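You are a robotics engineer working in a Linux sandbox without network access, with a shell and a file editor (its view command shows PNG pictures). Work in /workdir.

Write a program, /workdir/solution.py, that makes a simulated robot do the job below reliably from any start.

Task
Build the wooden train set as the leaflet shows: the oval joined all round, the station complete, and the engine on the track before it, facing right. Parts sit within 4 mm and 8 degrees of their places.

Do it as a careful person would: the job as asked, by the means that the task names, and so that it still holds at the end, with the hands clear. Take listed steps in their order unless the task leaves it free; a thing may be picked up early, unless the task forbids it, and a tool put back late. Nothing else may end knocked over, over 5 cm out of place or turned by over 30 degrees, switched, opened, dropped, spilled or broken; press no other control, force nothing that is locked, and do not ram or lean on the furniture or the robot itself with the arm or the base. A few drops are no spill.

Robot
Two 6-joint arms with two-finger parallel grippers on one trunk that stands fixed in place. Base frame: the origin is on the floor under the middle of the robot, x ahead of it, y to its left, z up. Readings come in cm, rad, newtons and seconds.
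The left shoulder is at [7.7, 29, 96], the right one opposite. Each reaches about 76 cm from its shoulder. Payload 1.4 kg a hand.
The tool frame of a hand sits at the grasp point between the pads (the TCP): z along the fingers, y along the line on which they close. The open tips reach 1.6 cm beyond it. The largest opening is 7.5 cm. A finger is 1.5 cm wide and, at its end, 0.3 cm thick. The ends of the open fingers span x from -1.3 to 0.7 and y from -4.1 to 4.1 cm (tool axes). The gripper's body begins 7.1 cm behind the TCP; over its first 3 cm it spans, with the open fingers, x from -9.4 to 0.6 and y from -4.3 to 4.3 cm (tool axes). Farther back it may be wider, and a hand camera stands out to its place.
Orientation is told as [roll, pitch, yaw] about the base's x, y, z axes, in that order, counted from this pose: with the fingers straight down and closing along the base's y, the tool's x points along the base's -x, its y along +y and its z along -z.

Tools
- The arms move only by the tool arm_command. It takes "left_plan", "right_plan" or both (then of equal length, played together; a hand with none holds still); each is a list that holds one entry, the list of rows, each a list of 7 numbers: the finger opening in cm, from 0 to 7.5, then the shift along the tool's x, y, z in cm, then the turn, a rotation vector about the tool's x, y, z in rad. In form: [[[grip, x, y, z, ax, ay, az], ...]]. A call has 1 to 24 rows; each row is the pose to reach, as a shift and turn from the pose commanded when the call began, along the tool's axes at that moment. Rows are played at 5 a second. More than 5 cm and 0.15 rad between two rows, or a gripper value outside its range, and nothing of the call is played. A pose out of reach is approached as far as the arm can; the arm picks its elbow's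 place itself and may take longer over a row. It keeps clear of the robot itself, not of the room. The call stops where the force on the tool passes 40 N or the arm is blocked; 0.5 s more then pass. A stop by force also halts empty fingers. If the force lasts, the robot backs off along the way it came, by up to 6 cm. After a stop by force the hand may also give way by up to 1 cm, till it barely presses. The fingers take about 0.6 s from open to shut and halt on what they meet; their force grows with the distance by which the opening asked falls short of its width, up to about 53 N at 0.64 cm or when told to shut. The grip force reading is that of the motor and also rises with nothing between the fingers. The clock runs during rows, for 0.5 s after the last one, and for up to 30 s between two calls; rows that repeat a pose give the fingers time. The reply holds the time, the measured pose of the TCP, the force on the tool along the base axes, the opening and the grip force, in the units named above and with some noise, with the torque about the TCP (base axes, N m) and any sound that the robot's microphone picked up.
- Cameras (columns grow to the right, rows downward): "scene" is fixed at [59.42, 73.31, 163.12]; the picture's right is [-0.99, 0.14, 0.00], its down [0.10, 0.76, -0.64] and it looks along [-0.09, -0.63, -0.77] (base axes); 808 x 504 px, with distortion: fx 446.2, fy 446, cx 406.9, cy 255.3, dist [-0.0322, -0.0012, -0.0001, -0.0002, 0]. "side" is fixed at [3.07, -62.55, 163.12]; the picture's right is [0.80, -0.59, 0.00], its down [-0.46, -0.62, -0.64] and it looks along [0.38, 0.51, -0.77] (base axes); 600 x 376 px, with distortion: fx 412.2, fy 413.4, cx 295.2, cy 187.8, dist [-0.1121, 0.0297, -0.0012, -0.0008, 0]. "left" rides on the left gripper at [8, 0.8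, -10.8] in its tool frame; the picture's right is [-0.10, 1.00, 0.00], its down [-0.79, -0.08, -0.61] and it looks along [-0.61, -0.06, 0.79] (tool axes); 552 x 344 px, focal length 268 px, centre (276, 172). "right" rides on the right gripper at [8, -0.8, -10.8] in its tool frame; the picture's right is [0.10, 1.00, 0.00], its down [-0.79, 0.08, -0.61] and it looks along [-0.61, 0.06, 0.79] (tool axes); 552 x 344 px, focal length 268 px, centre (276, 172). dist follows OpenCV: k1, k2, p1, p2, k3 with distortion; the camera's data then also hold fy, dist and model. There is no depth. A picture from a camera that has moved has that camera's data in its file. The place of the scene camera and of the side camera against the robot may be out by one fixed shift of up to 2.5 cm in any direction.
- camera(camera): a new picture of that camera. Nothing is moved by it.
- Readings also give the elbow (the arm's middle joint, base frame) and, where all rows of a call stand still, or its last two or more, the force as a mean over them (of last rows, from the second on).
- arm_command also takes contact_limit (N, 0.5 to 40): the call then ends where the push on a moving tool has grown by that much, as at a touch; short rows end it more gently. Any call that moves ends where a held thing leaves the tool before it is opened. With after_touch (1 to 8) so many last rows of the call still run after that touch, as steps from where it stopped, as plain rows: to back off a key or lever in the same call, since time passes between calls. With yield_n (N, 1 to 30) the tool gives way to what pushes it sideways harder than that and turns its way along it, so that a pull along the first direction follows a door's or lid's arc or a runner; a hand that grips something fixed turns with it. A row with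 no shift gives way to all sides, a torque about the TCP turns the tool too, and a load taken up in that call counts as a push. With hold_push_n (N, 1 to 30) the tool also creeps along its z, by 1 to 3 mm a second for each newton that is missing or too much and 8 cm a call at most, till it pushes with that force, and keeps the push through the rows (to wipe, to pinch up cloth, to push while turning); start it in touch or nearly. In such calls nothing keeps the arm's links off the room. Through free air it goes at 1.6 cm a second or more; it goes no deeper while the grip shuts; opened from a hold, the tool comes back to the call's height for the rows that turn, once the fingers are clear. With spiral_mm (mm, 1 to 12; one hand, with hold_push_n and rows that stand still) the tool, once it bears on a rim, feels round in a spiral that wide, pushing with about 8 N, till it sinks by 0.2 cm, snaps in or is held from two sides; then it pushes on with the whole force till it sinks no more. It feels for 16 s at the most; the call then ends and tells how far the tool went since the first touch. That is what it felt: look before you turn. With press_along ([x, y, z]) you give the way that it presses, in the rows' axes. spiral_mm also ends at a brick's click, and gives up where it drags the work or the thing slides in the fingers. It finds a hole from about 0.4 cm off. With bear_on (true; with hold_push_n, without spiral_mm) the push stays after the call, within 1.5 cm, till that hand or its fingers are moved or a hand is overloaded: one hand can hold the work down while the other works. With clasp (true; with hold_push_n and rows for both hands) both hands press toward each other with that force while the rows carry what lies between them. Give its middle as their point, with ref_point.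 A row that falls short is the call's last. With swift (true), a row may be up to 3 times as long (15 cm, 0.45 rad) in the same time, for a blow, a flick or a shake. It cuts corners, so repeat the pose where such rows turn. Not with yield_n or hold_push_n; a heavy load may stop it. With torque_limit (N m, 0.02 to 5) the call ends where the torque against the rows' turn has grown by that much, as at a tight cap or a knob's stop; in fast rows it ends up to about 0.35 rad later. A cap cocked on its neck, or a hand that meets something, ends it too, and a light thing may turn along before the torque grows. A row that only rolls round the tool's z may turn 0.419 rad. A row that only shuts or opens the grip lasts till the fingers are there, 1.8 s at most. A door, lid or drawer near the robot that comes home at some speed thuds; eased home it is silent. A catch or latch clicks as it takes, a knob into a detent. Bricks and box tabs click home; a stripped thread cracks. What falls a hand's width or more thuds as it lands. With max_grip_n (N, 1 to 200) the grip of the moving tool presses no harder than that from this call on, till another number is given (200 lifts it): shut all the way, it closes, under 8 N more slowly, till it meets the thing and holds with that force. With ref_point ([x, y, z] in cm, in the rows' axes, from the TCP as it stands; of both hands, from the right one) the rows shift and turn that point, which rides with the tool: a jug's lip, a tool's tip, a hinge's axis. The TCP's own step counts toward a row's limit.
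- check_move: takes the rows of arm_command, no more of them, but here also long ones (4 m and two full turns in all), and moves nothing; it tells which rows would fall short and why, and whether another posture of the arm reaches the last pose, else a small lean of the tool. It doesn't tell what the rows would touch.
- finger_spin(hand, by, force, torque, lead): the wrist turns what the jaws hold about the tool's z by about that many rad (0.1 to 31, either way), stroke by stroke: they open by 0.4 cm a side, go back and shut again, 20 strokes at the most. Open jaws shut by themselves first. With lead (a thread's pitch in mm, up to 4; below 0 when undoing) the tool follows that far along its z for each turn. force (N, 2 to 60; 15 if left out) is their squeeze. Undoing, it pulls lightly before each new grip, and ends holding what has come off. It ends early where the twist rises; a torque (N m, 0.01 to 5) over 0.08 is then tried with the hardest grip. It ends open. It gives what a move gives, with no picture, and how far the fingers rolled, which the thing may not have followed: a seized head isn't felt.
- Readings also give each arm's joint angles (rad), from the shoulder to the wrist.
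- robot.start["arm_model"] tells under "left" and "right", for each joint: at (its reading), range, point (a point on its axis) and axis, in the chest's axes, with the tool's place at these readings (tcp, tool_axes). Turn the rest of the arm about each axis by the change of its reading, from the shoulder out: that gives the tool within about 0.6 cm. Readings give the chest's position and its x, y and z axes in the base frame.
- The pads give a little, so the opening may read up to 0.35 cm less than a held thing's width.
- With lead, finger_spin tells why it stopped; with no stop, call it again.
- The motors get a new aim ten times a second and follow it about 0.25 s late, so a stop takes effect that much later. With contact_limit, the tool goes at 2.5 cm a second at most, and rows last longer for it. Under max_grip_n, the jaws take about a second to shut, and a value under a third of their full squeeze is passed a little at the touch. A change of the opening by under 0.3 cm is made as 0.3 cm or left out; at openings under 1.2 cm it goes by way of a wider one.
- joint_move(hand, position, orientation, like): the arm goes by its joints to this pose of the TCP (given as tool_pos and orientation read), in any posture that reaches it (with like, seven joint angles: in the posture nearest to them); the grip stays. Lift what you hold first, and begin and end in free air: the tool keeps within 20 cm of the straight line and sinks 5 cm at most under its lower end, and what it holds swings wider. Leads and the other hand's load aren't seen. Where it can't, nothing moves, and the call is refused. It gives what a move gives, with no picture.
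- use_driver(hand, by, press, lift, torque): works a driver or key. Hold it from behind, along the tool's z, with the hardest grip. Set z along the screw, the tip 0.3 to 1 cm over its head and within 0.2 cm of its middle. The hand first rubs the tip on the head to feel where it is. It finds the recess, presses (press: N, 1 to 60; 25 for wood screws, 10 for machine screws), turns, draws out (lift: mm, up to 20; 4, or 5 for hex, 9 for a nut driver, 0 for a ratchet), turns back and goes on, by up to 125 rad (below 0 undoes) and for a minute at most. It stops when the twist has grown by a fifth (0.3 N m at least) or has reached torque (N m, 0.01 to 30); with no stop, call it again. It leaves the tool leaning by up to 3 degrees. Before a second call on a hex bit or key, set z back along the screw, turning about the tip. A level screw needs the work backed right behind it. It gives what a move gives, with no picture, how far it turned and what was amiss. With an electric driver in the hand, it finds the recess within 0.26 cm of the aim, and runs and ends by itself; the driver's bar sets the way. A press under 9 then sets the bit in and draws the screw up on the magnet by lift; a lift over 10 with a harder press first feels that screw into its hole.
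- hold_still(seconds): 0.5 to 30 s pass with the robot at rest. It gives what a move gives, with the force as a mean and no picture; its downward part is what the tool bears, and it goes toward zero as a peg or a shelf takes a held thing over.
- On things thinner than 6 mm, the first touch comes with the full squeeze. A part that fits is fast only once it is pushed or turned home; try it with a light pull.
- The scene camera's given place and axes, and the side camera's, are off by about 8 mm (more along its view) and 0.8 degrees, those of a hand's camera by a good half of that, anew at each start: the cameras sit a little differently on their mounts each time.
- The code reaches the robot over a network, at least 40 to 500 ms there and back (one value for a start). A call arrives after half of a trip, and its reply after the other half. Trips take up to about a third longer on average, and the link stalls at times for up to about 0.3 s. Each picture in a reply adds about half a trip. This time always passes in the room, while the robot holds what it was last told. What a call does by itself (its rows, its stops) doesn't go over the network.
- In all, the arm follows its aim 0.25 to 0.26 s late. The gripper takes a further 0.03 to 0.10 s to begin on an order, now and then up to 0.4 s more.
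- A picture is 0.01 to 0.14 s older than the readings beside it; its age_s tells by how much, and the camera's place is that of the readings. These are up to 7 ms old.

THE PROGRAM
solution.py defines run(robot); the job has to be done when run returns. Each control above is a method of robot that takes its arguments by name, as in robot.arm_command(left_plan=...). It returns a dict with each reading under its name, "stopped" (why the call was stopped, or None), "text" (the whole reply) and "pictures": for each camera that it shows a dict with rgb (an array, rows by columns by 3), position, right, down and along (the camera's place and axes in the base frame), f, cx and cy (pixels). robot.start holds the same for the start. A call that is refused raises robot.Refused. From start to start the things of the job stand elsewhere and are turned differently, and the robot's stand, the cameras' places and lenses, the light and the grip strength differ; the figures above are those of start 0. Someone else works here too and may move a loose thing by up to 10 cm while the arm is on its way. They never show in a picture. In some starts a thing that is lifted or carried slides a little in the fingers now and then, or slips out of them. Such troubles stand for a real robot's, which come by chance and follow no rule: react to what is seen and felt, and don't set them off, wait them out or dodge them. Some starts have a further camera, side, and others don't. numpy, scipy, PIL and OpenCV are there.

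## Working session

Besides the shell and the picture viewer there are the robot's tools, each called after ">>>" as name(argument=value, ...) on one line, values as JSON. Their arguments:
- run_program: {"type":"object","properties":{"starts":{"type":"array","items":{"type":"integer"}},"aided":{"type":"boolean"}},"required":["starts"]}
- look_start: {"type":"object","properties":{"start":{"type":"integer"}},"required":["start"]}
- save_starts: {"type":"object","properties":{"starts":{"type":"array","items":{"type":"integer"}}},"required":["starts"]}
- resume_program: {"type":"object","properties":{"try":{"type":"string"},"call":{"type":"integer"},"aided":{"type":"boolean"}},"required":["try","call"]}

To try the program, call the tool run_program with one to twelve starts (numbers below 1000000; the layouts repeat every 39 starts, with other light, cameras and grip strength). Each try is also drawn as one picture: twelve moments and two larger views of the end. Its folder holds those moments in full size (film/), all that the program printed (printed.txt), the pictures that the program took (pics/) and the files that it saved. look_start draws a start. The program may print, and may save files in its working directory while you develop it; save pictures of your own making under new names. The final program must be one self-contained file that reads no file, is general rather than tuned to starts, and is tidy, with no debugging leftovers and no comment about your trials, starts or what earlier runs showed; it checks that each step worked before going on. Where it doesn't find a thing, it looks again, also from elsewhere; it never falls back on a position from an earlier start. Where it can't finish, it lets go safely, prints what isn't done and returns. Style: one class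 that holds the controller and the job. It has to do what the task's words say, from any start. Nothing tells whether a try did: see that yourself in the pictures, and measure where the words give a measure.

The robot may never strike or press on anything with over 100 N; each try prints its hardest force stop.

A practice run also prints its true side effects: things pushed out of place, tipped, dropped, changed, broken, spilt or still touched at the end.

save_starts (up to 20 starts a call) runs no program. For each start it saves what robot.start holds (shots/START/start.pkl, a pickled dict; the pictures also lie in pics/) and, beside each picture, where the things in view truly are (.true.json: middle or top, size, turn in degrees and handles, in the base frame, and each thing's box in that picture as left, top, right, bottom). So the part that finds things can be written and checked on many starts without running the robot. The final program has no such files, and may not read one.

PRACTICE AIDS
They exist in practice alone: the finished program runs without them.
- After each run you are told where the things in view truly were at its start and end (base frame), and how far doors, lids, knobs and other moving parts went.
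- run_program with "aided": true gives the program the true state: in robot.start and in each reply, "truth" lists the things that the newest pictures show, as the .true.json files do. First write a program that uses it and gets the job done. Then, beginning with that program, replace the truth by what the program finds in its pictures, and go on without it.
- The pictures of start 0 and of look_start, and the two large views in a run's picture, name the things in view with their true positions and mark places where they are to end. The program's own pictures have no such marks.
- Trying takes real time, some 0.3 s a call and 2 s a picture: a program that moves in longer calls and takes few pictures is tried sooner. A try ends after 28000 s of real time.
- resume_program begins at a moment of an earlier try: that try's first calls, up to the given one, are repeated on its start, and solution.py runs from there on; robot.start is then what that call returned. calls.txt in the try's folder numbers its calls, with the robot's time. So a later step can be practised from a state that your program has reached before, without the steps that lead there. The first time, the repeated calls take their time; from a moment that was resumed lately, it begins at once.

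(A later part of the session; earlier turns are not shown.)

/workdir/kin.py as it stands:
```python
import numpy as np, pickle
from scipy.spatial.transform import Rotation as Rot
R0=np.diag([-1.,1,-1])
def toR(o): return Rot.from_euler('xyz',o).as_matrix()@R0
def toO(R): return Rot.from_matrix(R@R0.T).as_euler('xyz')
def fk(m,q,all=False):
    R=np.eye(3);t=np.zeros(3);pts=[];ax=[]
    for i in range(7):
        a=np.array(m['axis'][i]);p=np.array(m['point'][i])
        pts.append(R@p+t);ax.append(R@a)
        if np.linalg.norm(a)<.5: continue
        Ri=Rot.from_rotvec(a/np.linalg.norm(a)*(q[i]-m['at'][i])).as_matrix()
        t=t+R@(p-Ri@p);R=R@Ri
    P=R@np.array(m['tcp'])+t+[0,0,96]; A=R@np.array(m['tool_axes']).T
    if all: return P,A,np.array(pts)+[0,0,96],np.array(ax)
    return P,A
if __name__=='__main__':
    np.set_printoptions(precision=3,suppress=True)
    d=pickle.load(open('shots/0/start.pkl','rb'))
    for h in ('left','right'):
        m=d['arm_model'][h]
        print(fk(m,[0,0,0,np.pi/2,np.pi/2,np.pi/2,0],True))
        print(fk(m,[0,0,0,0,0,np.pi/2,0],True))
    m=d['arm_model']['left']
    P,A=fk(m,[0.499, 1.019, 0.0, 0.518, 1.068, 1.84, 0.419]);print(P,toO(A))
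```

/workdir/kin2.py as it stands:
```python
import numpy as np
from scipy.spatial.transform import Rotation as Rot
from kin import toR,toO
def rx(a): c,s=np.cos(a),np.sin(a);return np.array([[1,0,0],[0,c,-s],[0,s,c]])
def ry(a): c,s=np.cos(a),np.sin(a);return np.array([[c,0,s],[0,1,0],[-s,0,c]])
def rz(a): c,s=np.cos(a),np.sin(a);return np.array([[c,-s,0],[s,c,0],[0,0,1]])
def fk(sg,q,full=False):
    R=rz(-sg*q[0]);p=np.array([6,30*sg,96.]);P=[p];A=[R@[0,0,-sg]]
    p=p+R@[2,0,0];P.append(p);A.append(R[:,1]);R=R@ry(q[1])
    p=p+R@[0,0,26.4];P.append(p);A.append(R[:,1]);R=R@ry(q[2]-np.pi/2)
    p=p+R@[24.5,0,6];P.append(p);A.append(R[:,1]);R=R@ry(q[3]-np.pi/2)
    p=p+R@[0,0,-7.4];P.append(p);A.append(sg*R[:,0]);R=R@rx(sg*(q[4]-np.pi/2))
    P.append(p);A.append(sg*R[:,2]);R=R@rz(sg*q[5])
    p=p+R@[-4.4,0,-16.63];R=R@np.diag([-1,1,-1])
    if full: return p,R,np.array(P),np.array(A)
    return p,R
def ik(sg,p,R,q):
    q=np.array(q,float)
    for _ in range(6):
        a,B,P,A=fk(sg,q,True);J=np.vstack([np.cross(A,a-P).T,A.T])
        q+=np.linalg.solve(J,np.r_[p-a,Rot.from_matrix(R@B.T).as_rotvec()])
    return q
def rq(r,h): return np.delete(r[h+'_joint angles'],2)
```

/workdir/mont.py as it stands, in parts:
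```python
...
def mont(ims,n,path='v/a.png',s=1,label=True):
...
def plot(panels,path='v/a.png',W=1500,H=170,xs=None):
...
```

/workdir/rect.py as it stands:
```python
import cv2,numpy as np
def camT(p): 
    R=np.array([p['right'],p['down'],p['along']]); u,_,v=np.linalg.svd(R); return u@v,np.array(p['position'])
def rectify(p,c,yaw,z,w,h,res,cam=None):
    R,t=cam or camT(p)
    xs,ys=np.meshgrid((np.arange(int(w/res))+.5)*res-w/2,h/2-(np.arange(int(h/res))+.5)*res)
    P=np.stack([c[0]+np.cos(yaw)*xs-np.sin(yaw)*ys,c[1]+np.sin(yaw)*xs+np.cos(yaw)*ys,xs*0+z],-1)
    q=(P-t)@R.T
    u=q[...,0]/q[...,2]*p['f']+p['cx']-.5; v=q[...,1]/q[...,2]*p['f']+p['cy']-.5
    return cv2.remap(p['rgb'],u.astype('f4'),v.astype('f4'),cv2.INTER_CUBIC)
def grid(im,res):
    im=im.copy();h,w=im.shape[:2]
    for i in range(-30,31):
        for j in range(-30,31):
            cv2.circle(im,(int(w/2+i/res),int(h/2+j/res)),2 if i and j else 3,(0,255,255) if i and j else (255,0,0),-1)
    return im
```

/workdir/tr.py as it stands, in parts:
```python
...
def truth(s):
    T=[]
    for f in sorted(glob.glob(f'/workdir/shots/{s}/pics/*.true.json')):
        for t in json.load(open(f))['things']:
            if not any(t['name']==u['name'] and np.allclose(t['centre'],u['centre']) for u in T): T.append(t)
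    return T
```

View /workdir/v/a.png

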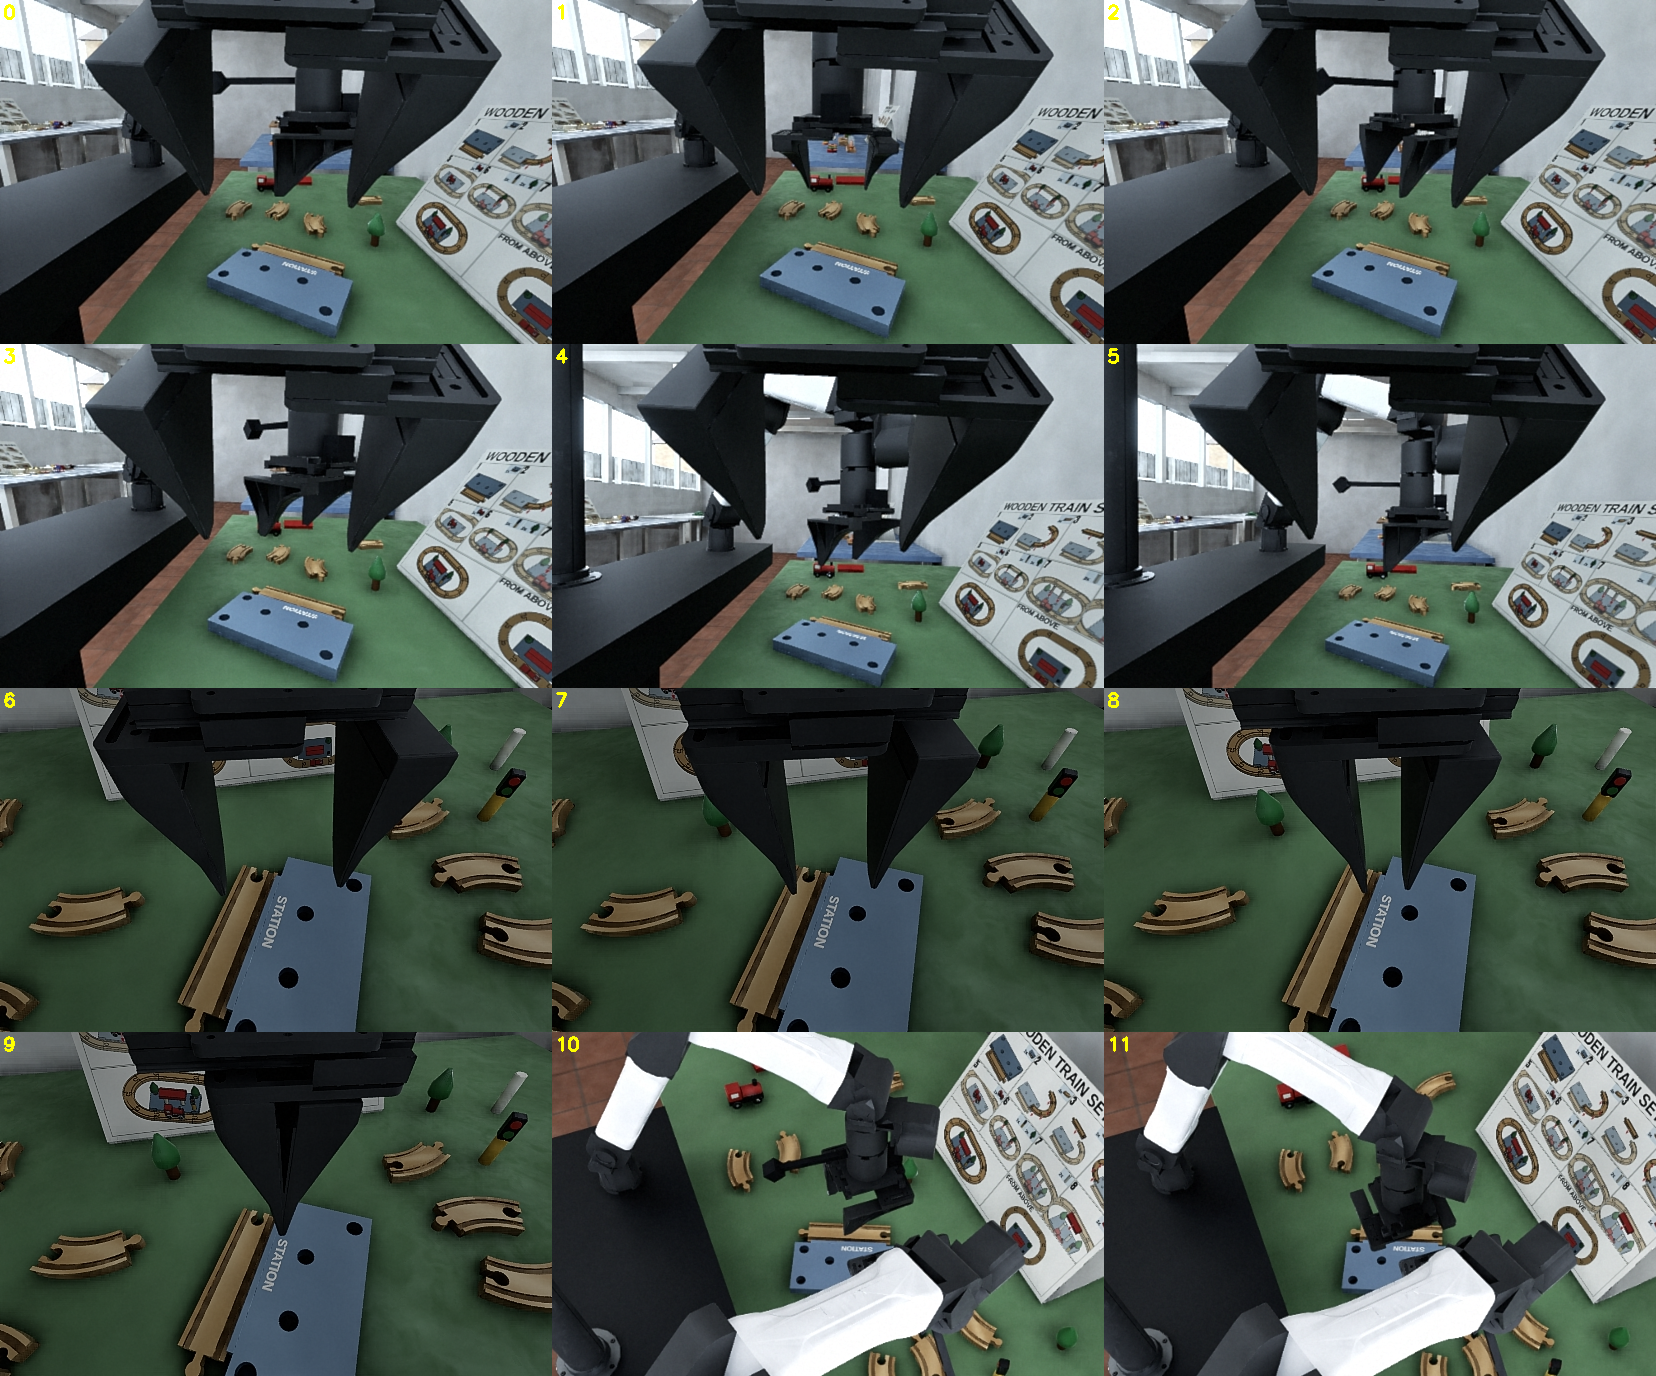

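View /workdir/v/b.png

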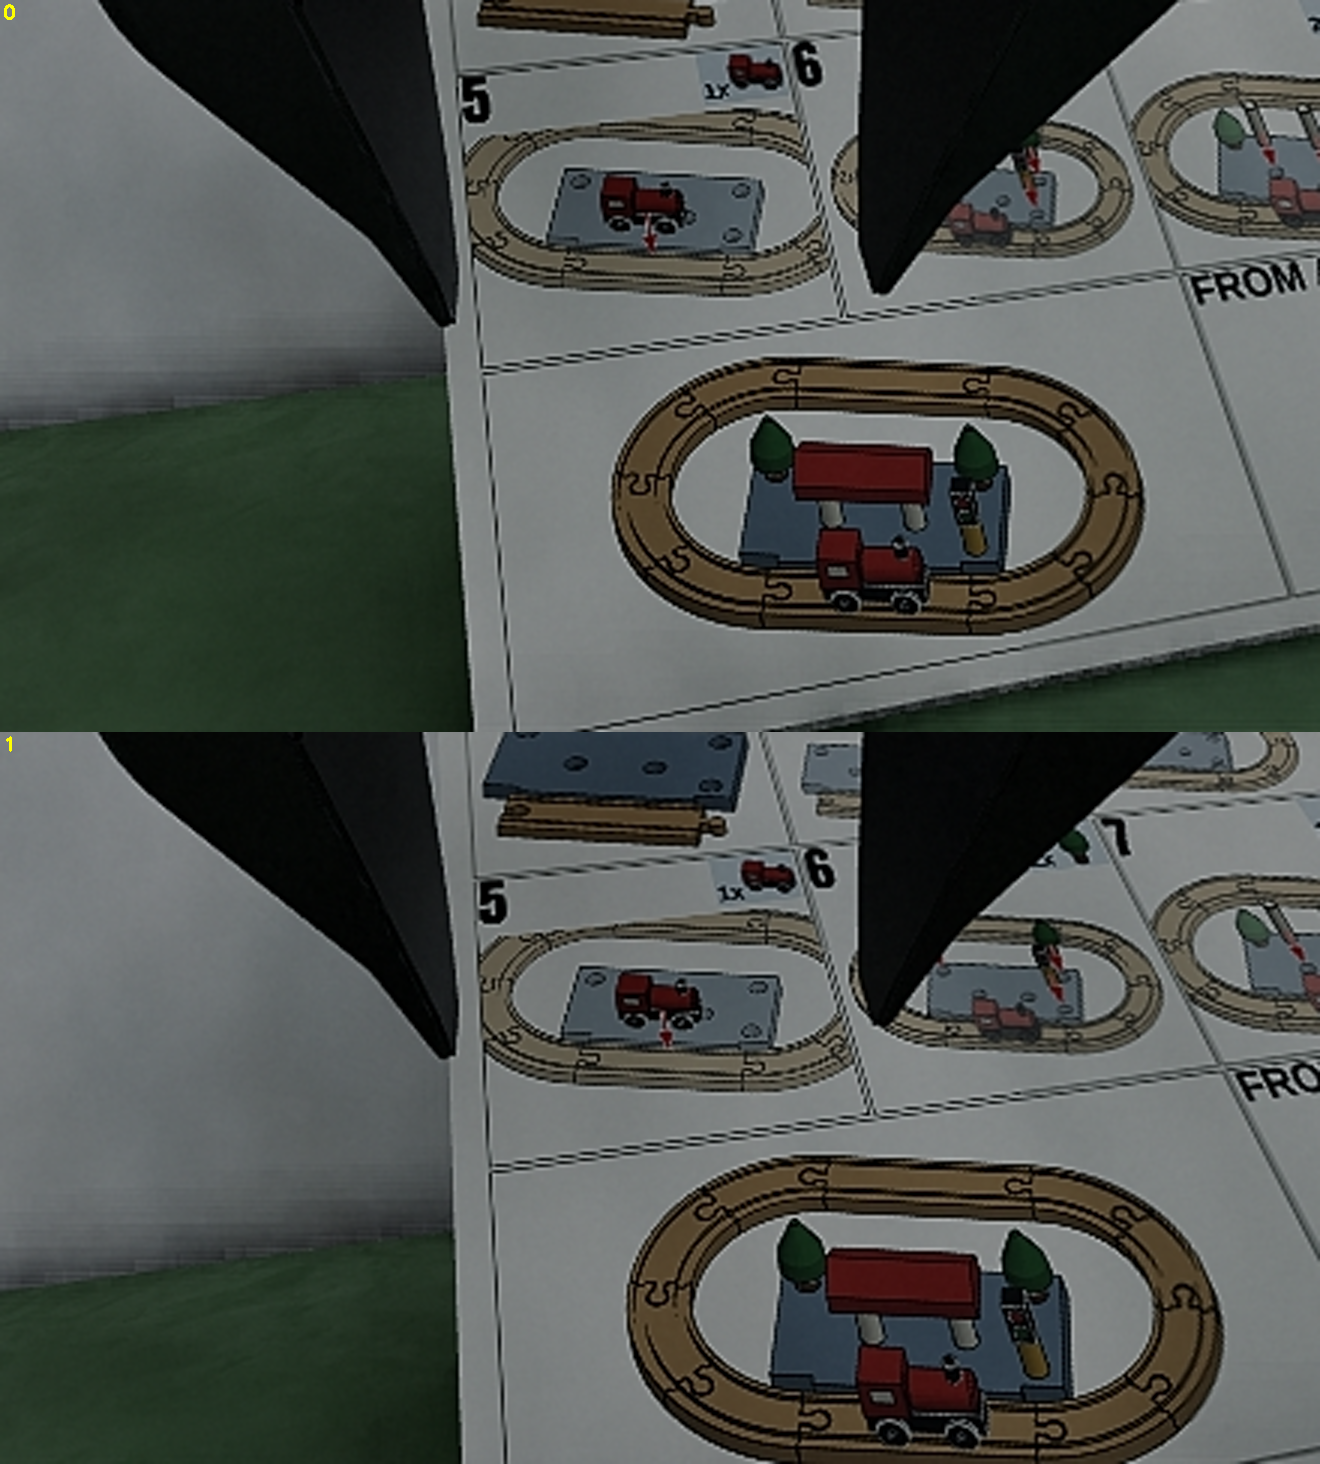

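```bash
cd /workdir; cat > side.py <<'E'
import pickle
from mont import *
from rect import *
from kin2 import *
def plane(p,o,ex,ey,w,h,res,cam=None,gam=1):
    R,t=cam or camT(p)
    xs,ys=np.meshgrid((np.arange(int(w/res))+.5)*res-w/2,h/2-(np.arange(int(h/res))+.5)*res)
    q=(np.array(o)+xs[...,None]*ex+ys[...,None]*ey-t)@R.T
    u=q[...,0]/q[...,2]*p['f']+p['cx']-.5; v=q[...,1]/q[...,2]*p['f']+p['cy']-.5
    im=cv2.remap(p['rgb'],u.astype('f4'),v.astype('f4'),cv2.INTER_CUBIC)
    return grid((255*(im/255.)**gam).astype('u1'),res)
if __name__=='__main__':
  L=pickle.load(open('runs/008_start8/log.pkl','rb'))
  r=L[0];R=toR(r['left_orientation']);p=np.array(r['left_tool_pos'])
  a=plane(r['pictures']['right'],p-3.75*R[:,1]-6*R[:,2],-R[:,0],-R[:,2],22,20,.035,gam=.55)
  r=L[1];R=toR(r['left_orientation']);p=np.array(r['left_tool_pos'])
  b=plane(r['pictures']['right'],p-6*R[:,2],R[:,1],-R[:,2],22,20,.035,gam=.55)
  mont([a,b],2)
  L=pickle.load(open('runs/006_start0/log.pkl','rb'))
  def crop(i,x,y,w=150,h=110): return L[i]['pictures'][L[i]['hand']]['rgb'][::-1,::-1][y-h//2:y+h//2,x-w//2:x+w//2]
  ims=[crop(15,290,245),crop(16,275,238),crop(17,282,232),crop(19,352,222),crop(16,447,245),crop(17,112,248),crop(19,212,245),crop(15,250,150),crop(23,282,222),crop(25,260,235),crop(27,285,255),crop(26,290,245)]
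  mont([(255*(i/255.)**.75).astype('u1') for i in ims],4,'v/b.png',s=3.2)
E
python3 side.py
```

```text
(no output)
```

View /workdir/v/a.png

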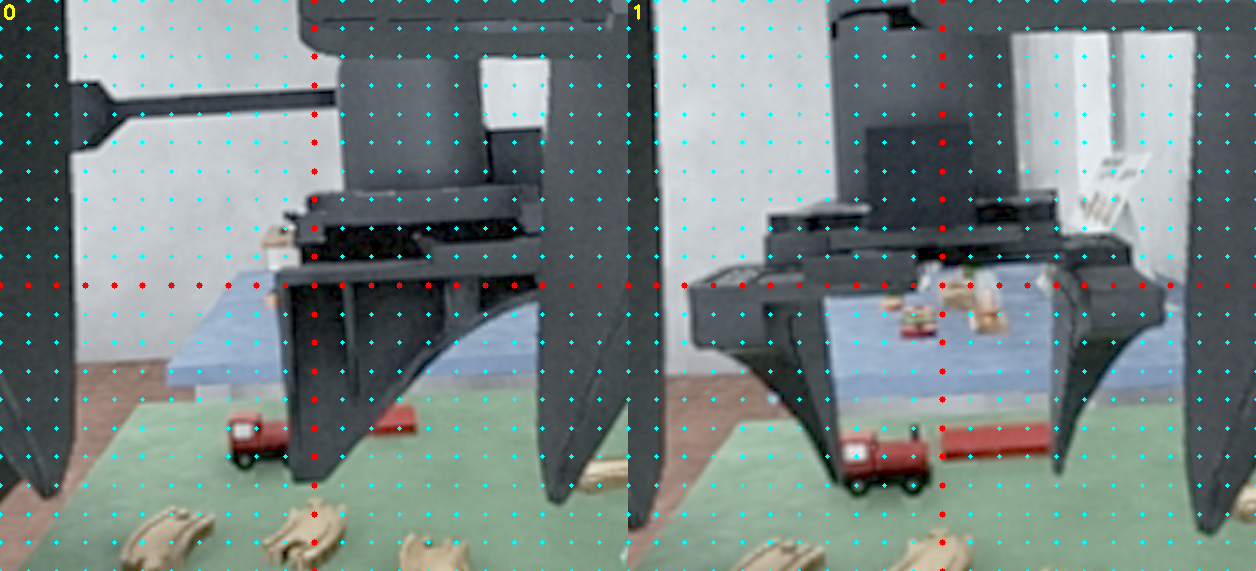

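View /workdir/v/b.png

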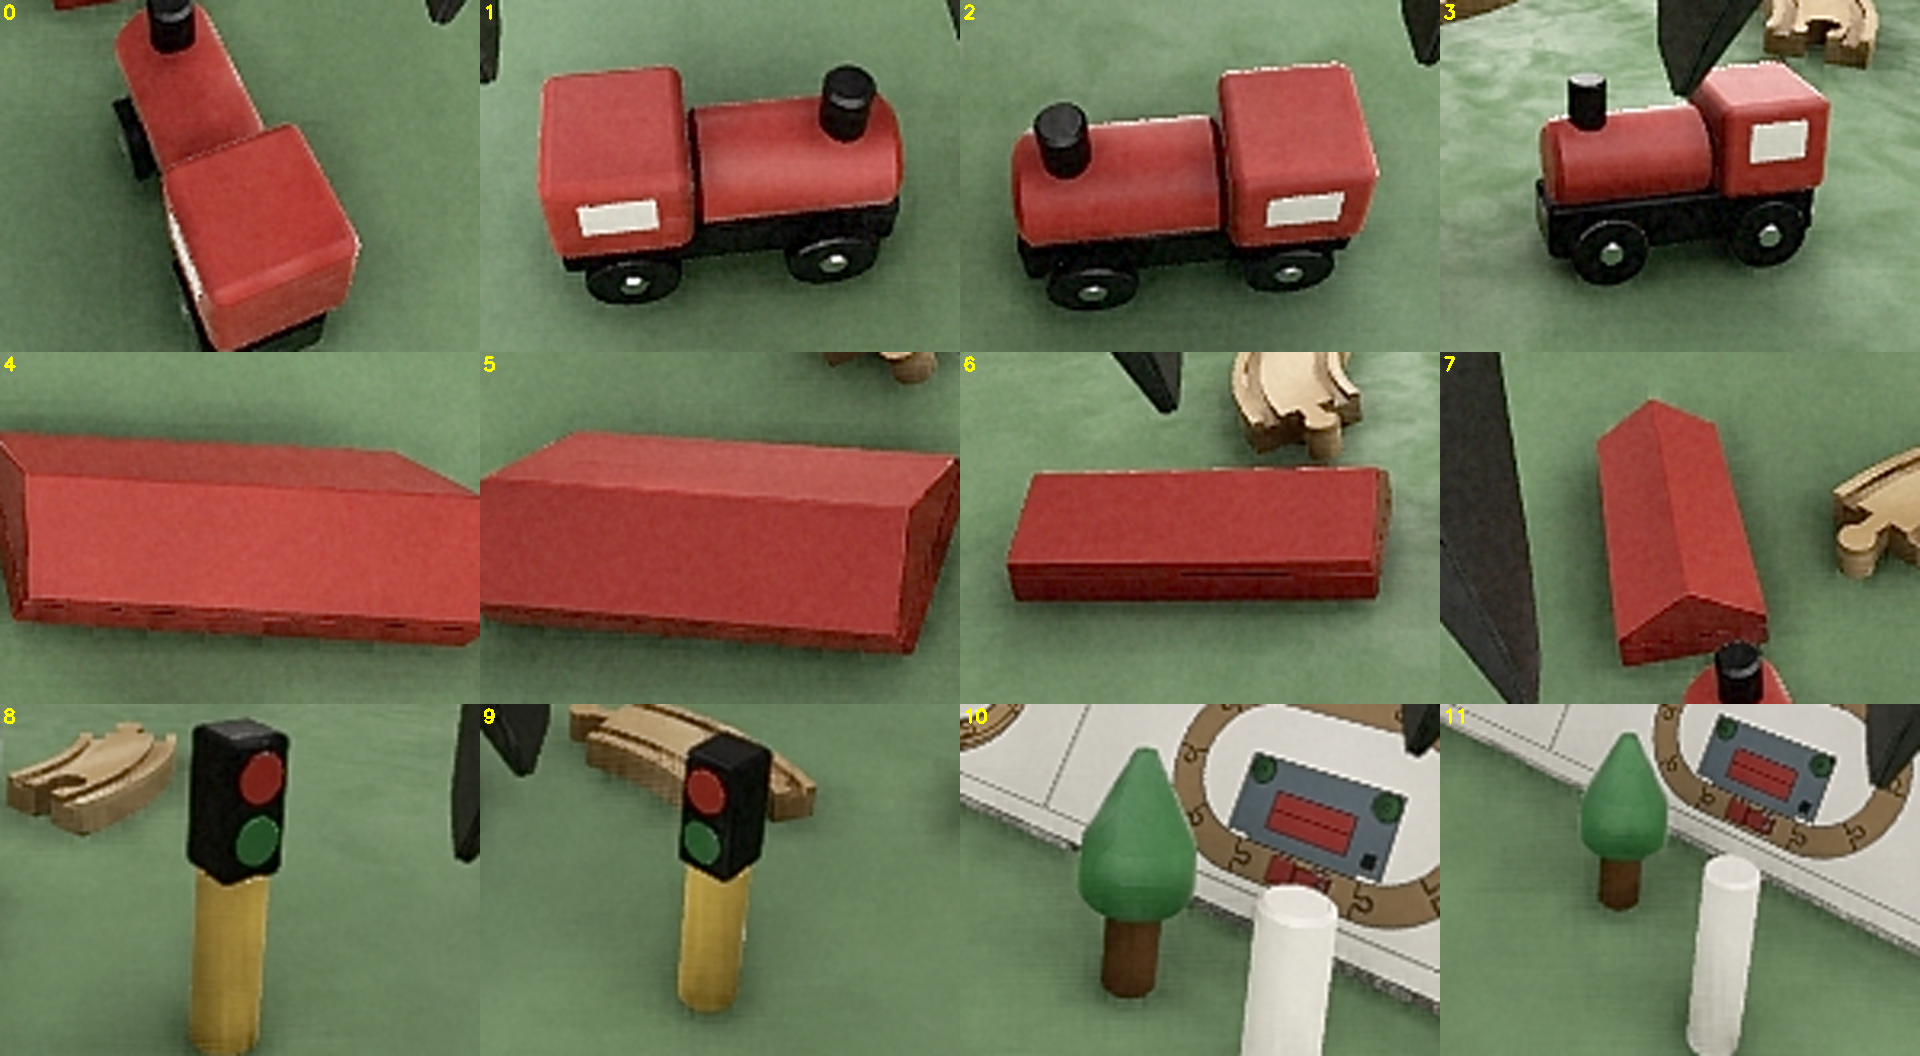

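```bash
cd /workdir; mkdir -p src
cat > col.py <<'E'
import pickle,json,cv2,numpy as np
from mont import *
ims=[]
for s in range(40):
    d=pickle.load(open(f'shots/{s}/start.pkl','rb'))
    for h in('left','right'):
        im=cv2.GaussianBlur(d['pictures'][h]['rgb'].astype('f4'),(0,0),1)
        g=(im[...,1]>1.12*im[...,0])&(im[...,1]>1.12*im[...,2])&(im[...,1]>25)
        t=np.median(im[g],0)
        f=np.median(im[300:340,200:350].reshape(-1,3),0)
        if s<14: print(s,h,t.round(),np.log(t/t[1]).round(2),g.mean().round(2),np.percentile(im[g][:,1],[5,95]).round()/t[1].round())
        if (s+(h=='left'))%4==0: ims.append(np.clip(d['pictures'][h]['rgb'][::-1,::-1]*(np.array([90,115,78])/t),0,255).astype('u1'))
mont(ims,4,s=.85)
E
python3 col.py
```

```text
0 left [ 86. 111.  74.] [-0.26  0.   -0.41] 0.52 [0.66666667 1.14414414]
0 right [ 81. 105.  69.] [-0.26  0.   -0.42] 0.36 [0.72380952 1.11428571]
1 left [69. 95. 62.] [-0.32  0.   -0.42] 0.54 [0.66315789 1.11578947]
1 right [65. 93. 62.] [-0.35  0.   -0.4 ] 0.49 [0.65591398 1.19354839]
2 left [ 79. 113.  78.] [-0.36  0.   -0.37] 0.58 [0.48672566 1.18584071]
2 right [ 94. 128.  88.] [-0.3   0.   -0.37] 0.56 [0.6484375 1.2109375]
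3 left [ 84. 110.  72.] [-0.26  0.   -0.43] 0.49 [0.64545455 1.18181818]
3 right [ 78. 103.  65.] [-0.27  0.   -0.45] 0.51 [0.66990291 1.16504854]
4 left [ 74. 115.  86.] [-0.44  0.   -0.28] 0.54 [0.60869565 1.17391304]
4 right [104. 148. 108.] [-0.36  0.   -0.32] 0.51 [0.61486486 1.18243243]
5 left [104. 140.  97.] [-0.3   0.   -0.37] 0.56 [0.55714286 1.13571429]
5 right [ 86. 129.  94.] [-0.4   0.   -0.31] 0.5 [0.6124031  1.19379845]
6 left [104. 146. 106.] [-0.34  0.   -0.32] 0.51 [0.56164384 1.10273973]
6 right [100. 134.  94.] [-0.3   0.   -0.36] 0.55 [0.62686567 1.1119403 ]
7 left [70. 99. 68.] [-0.35  0.   -0.37] 0.53 [0.58585859 1.23232323]
7 right [ 83. 117.  81.] [-0.34  0.   -0.36] 0.44 [0.70940171 1.15384615]
8 left [51. 74. 53.] [-0.36  0.   -0.34] 0.48 [0.62162162 1.14864865]
8 right [ 88. 127.  95.] [-0.36  0.   -0.29] 0.39 [0.71653543 1.12598425]
9 left [ 96. 132.  95.] [-0.33  0.   -0.33] 0.54 [0.57575758 1.15151515]
9 right [71. 96. 65.] [-0.31  0.   -0.4 ] 0.36 [0.72916667 1.33333333]
10 left [ 86. 122.  87.] [-0.34  0.   -0.34] 0.61 [0.64754098 1.13114754]
10 right [ 75. 106.  75.] [-0.35  0.   -0.35] 0.53 [0.69811321 1.13207547]
11 left [66. 90. 59.] [-0.32  0.   -0.42] 0.56 [0.65555556 1.12222222]
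11 right [68. 91. 58.] [-0.3   0.   -0.45] 0.33 [0.76923077 1.14285714]
12 left [ 83. 101.  65.] [-0.19  0.   -0.44] 0.51 [0.65346535 1.13861386]
12 right [ 77. 106.  75.] [-0.33  0.   -0.35] 0.58 [0.66981132 1.18867925]
13 left [ 91. 124.  84.] [-0.31  0.   -0.39] 0.41 [0.62096774 1.27419355]
13 right [ 91. 125.  86.] [-0.32  0.   -0.38] 0.55 [0.608 1.12 ]
```

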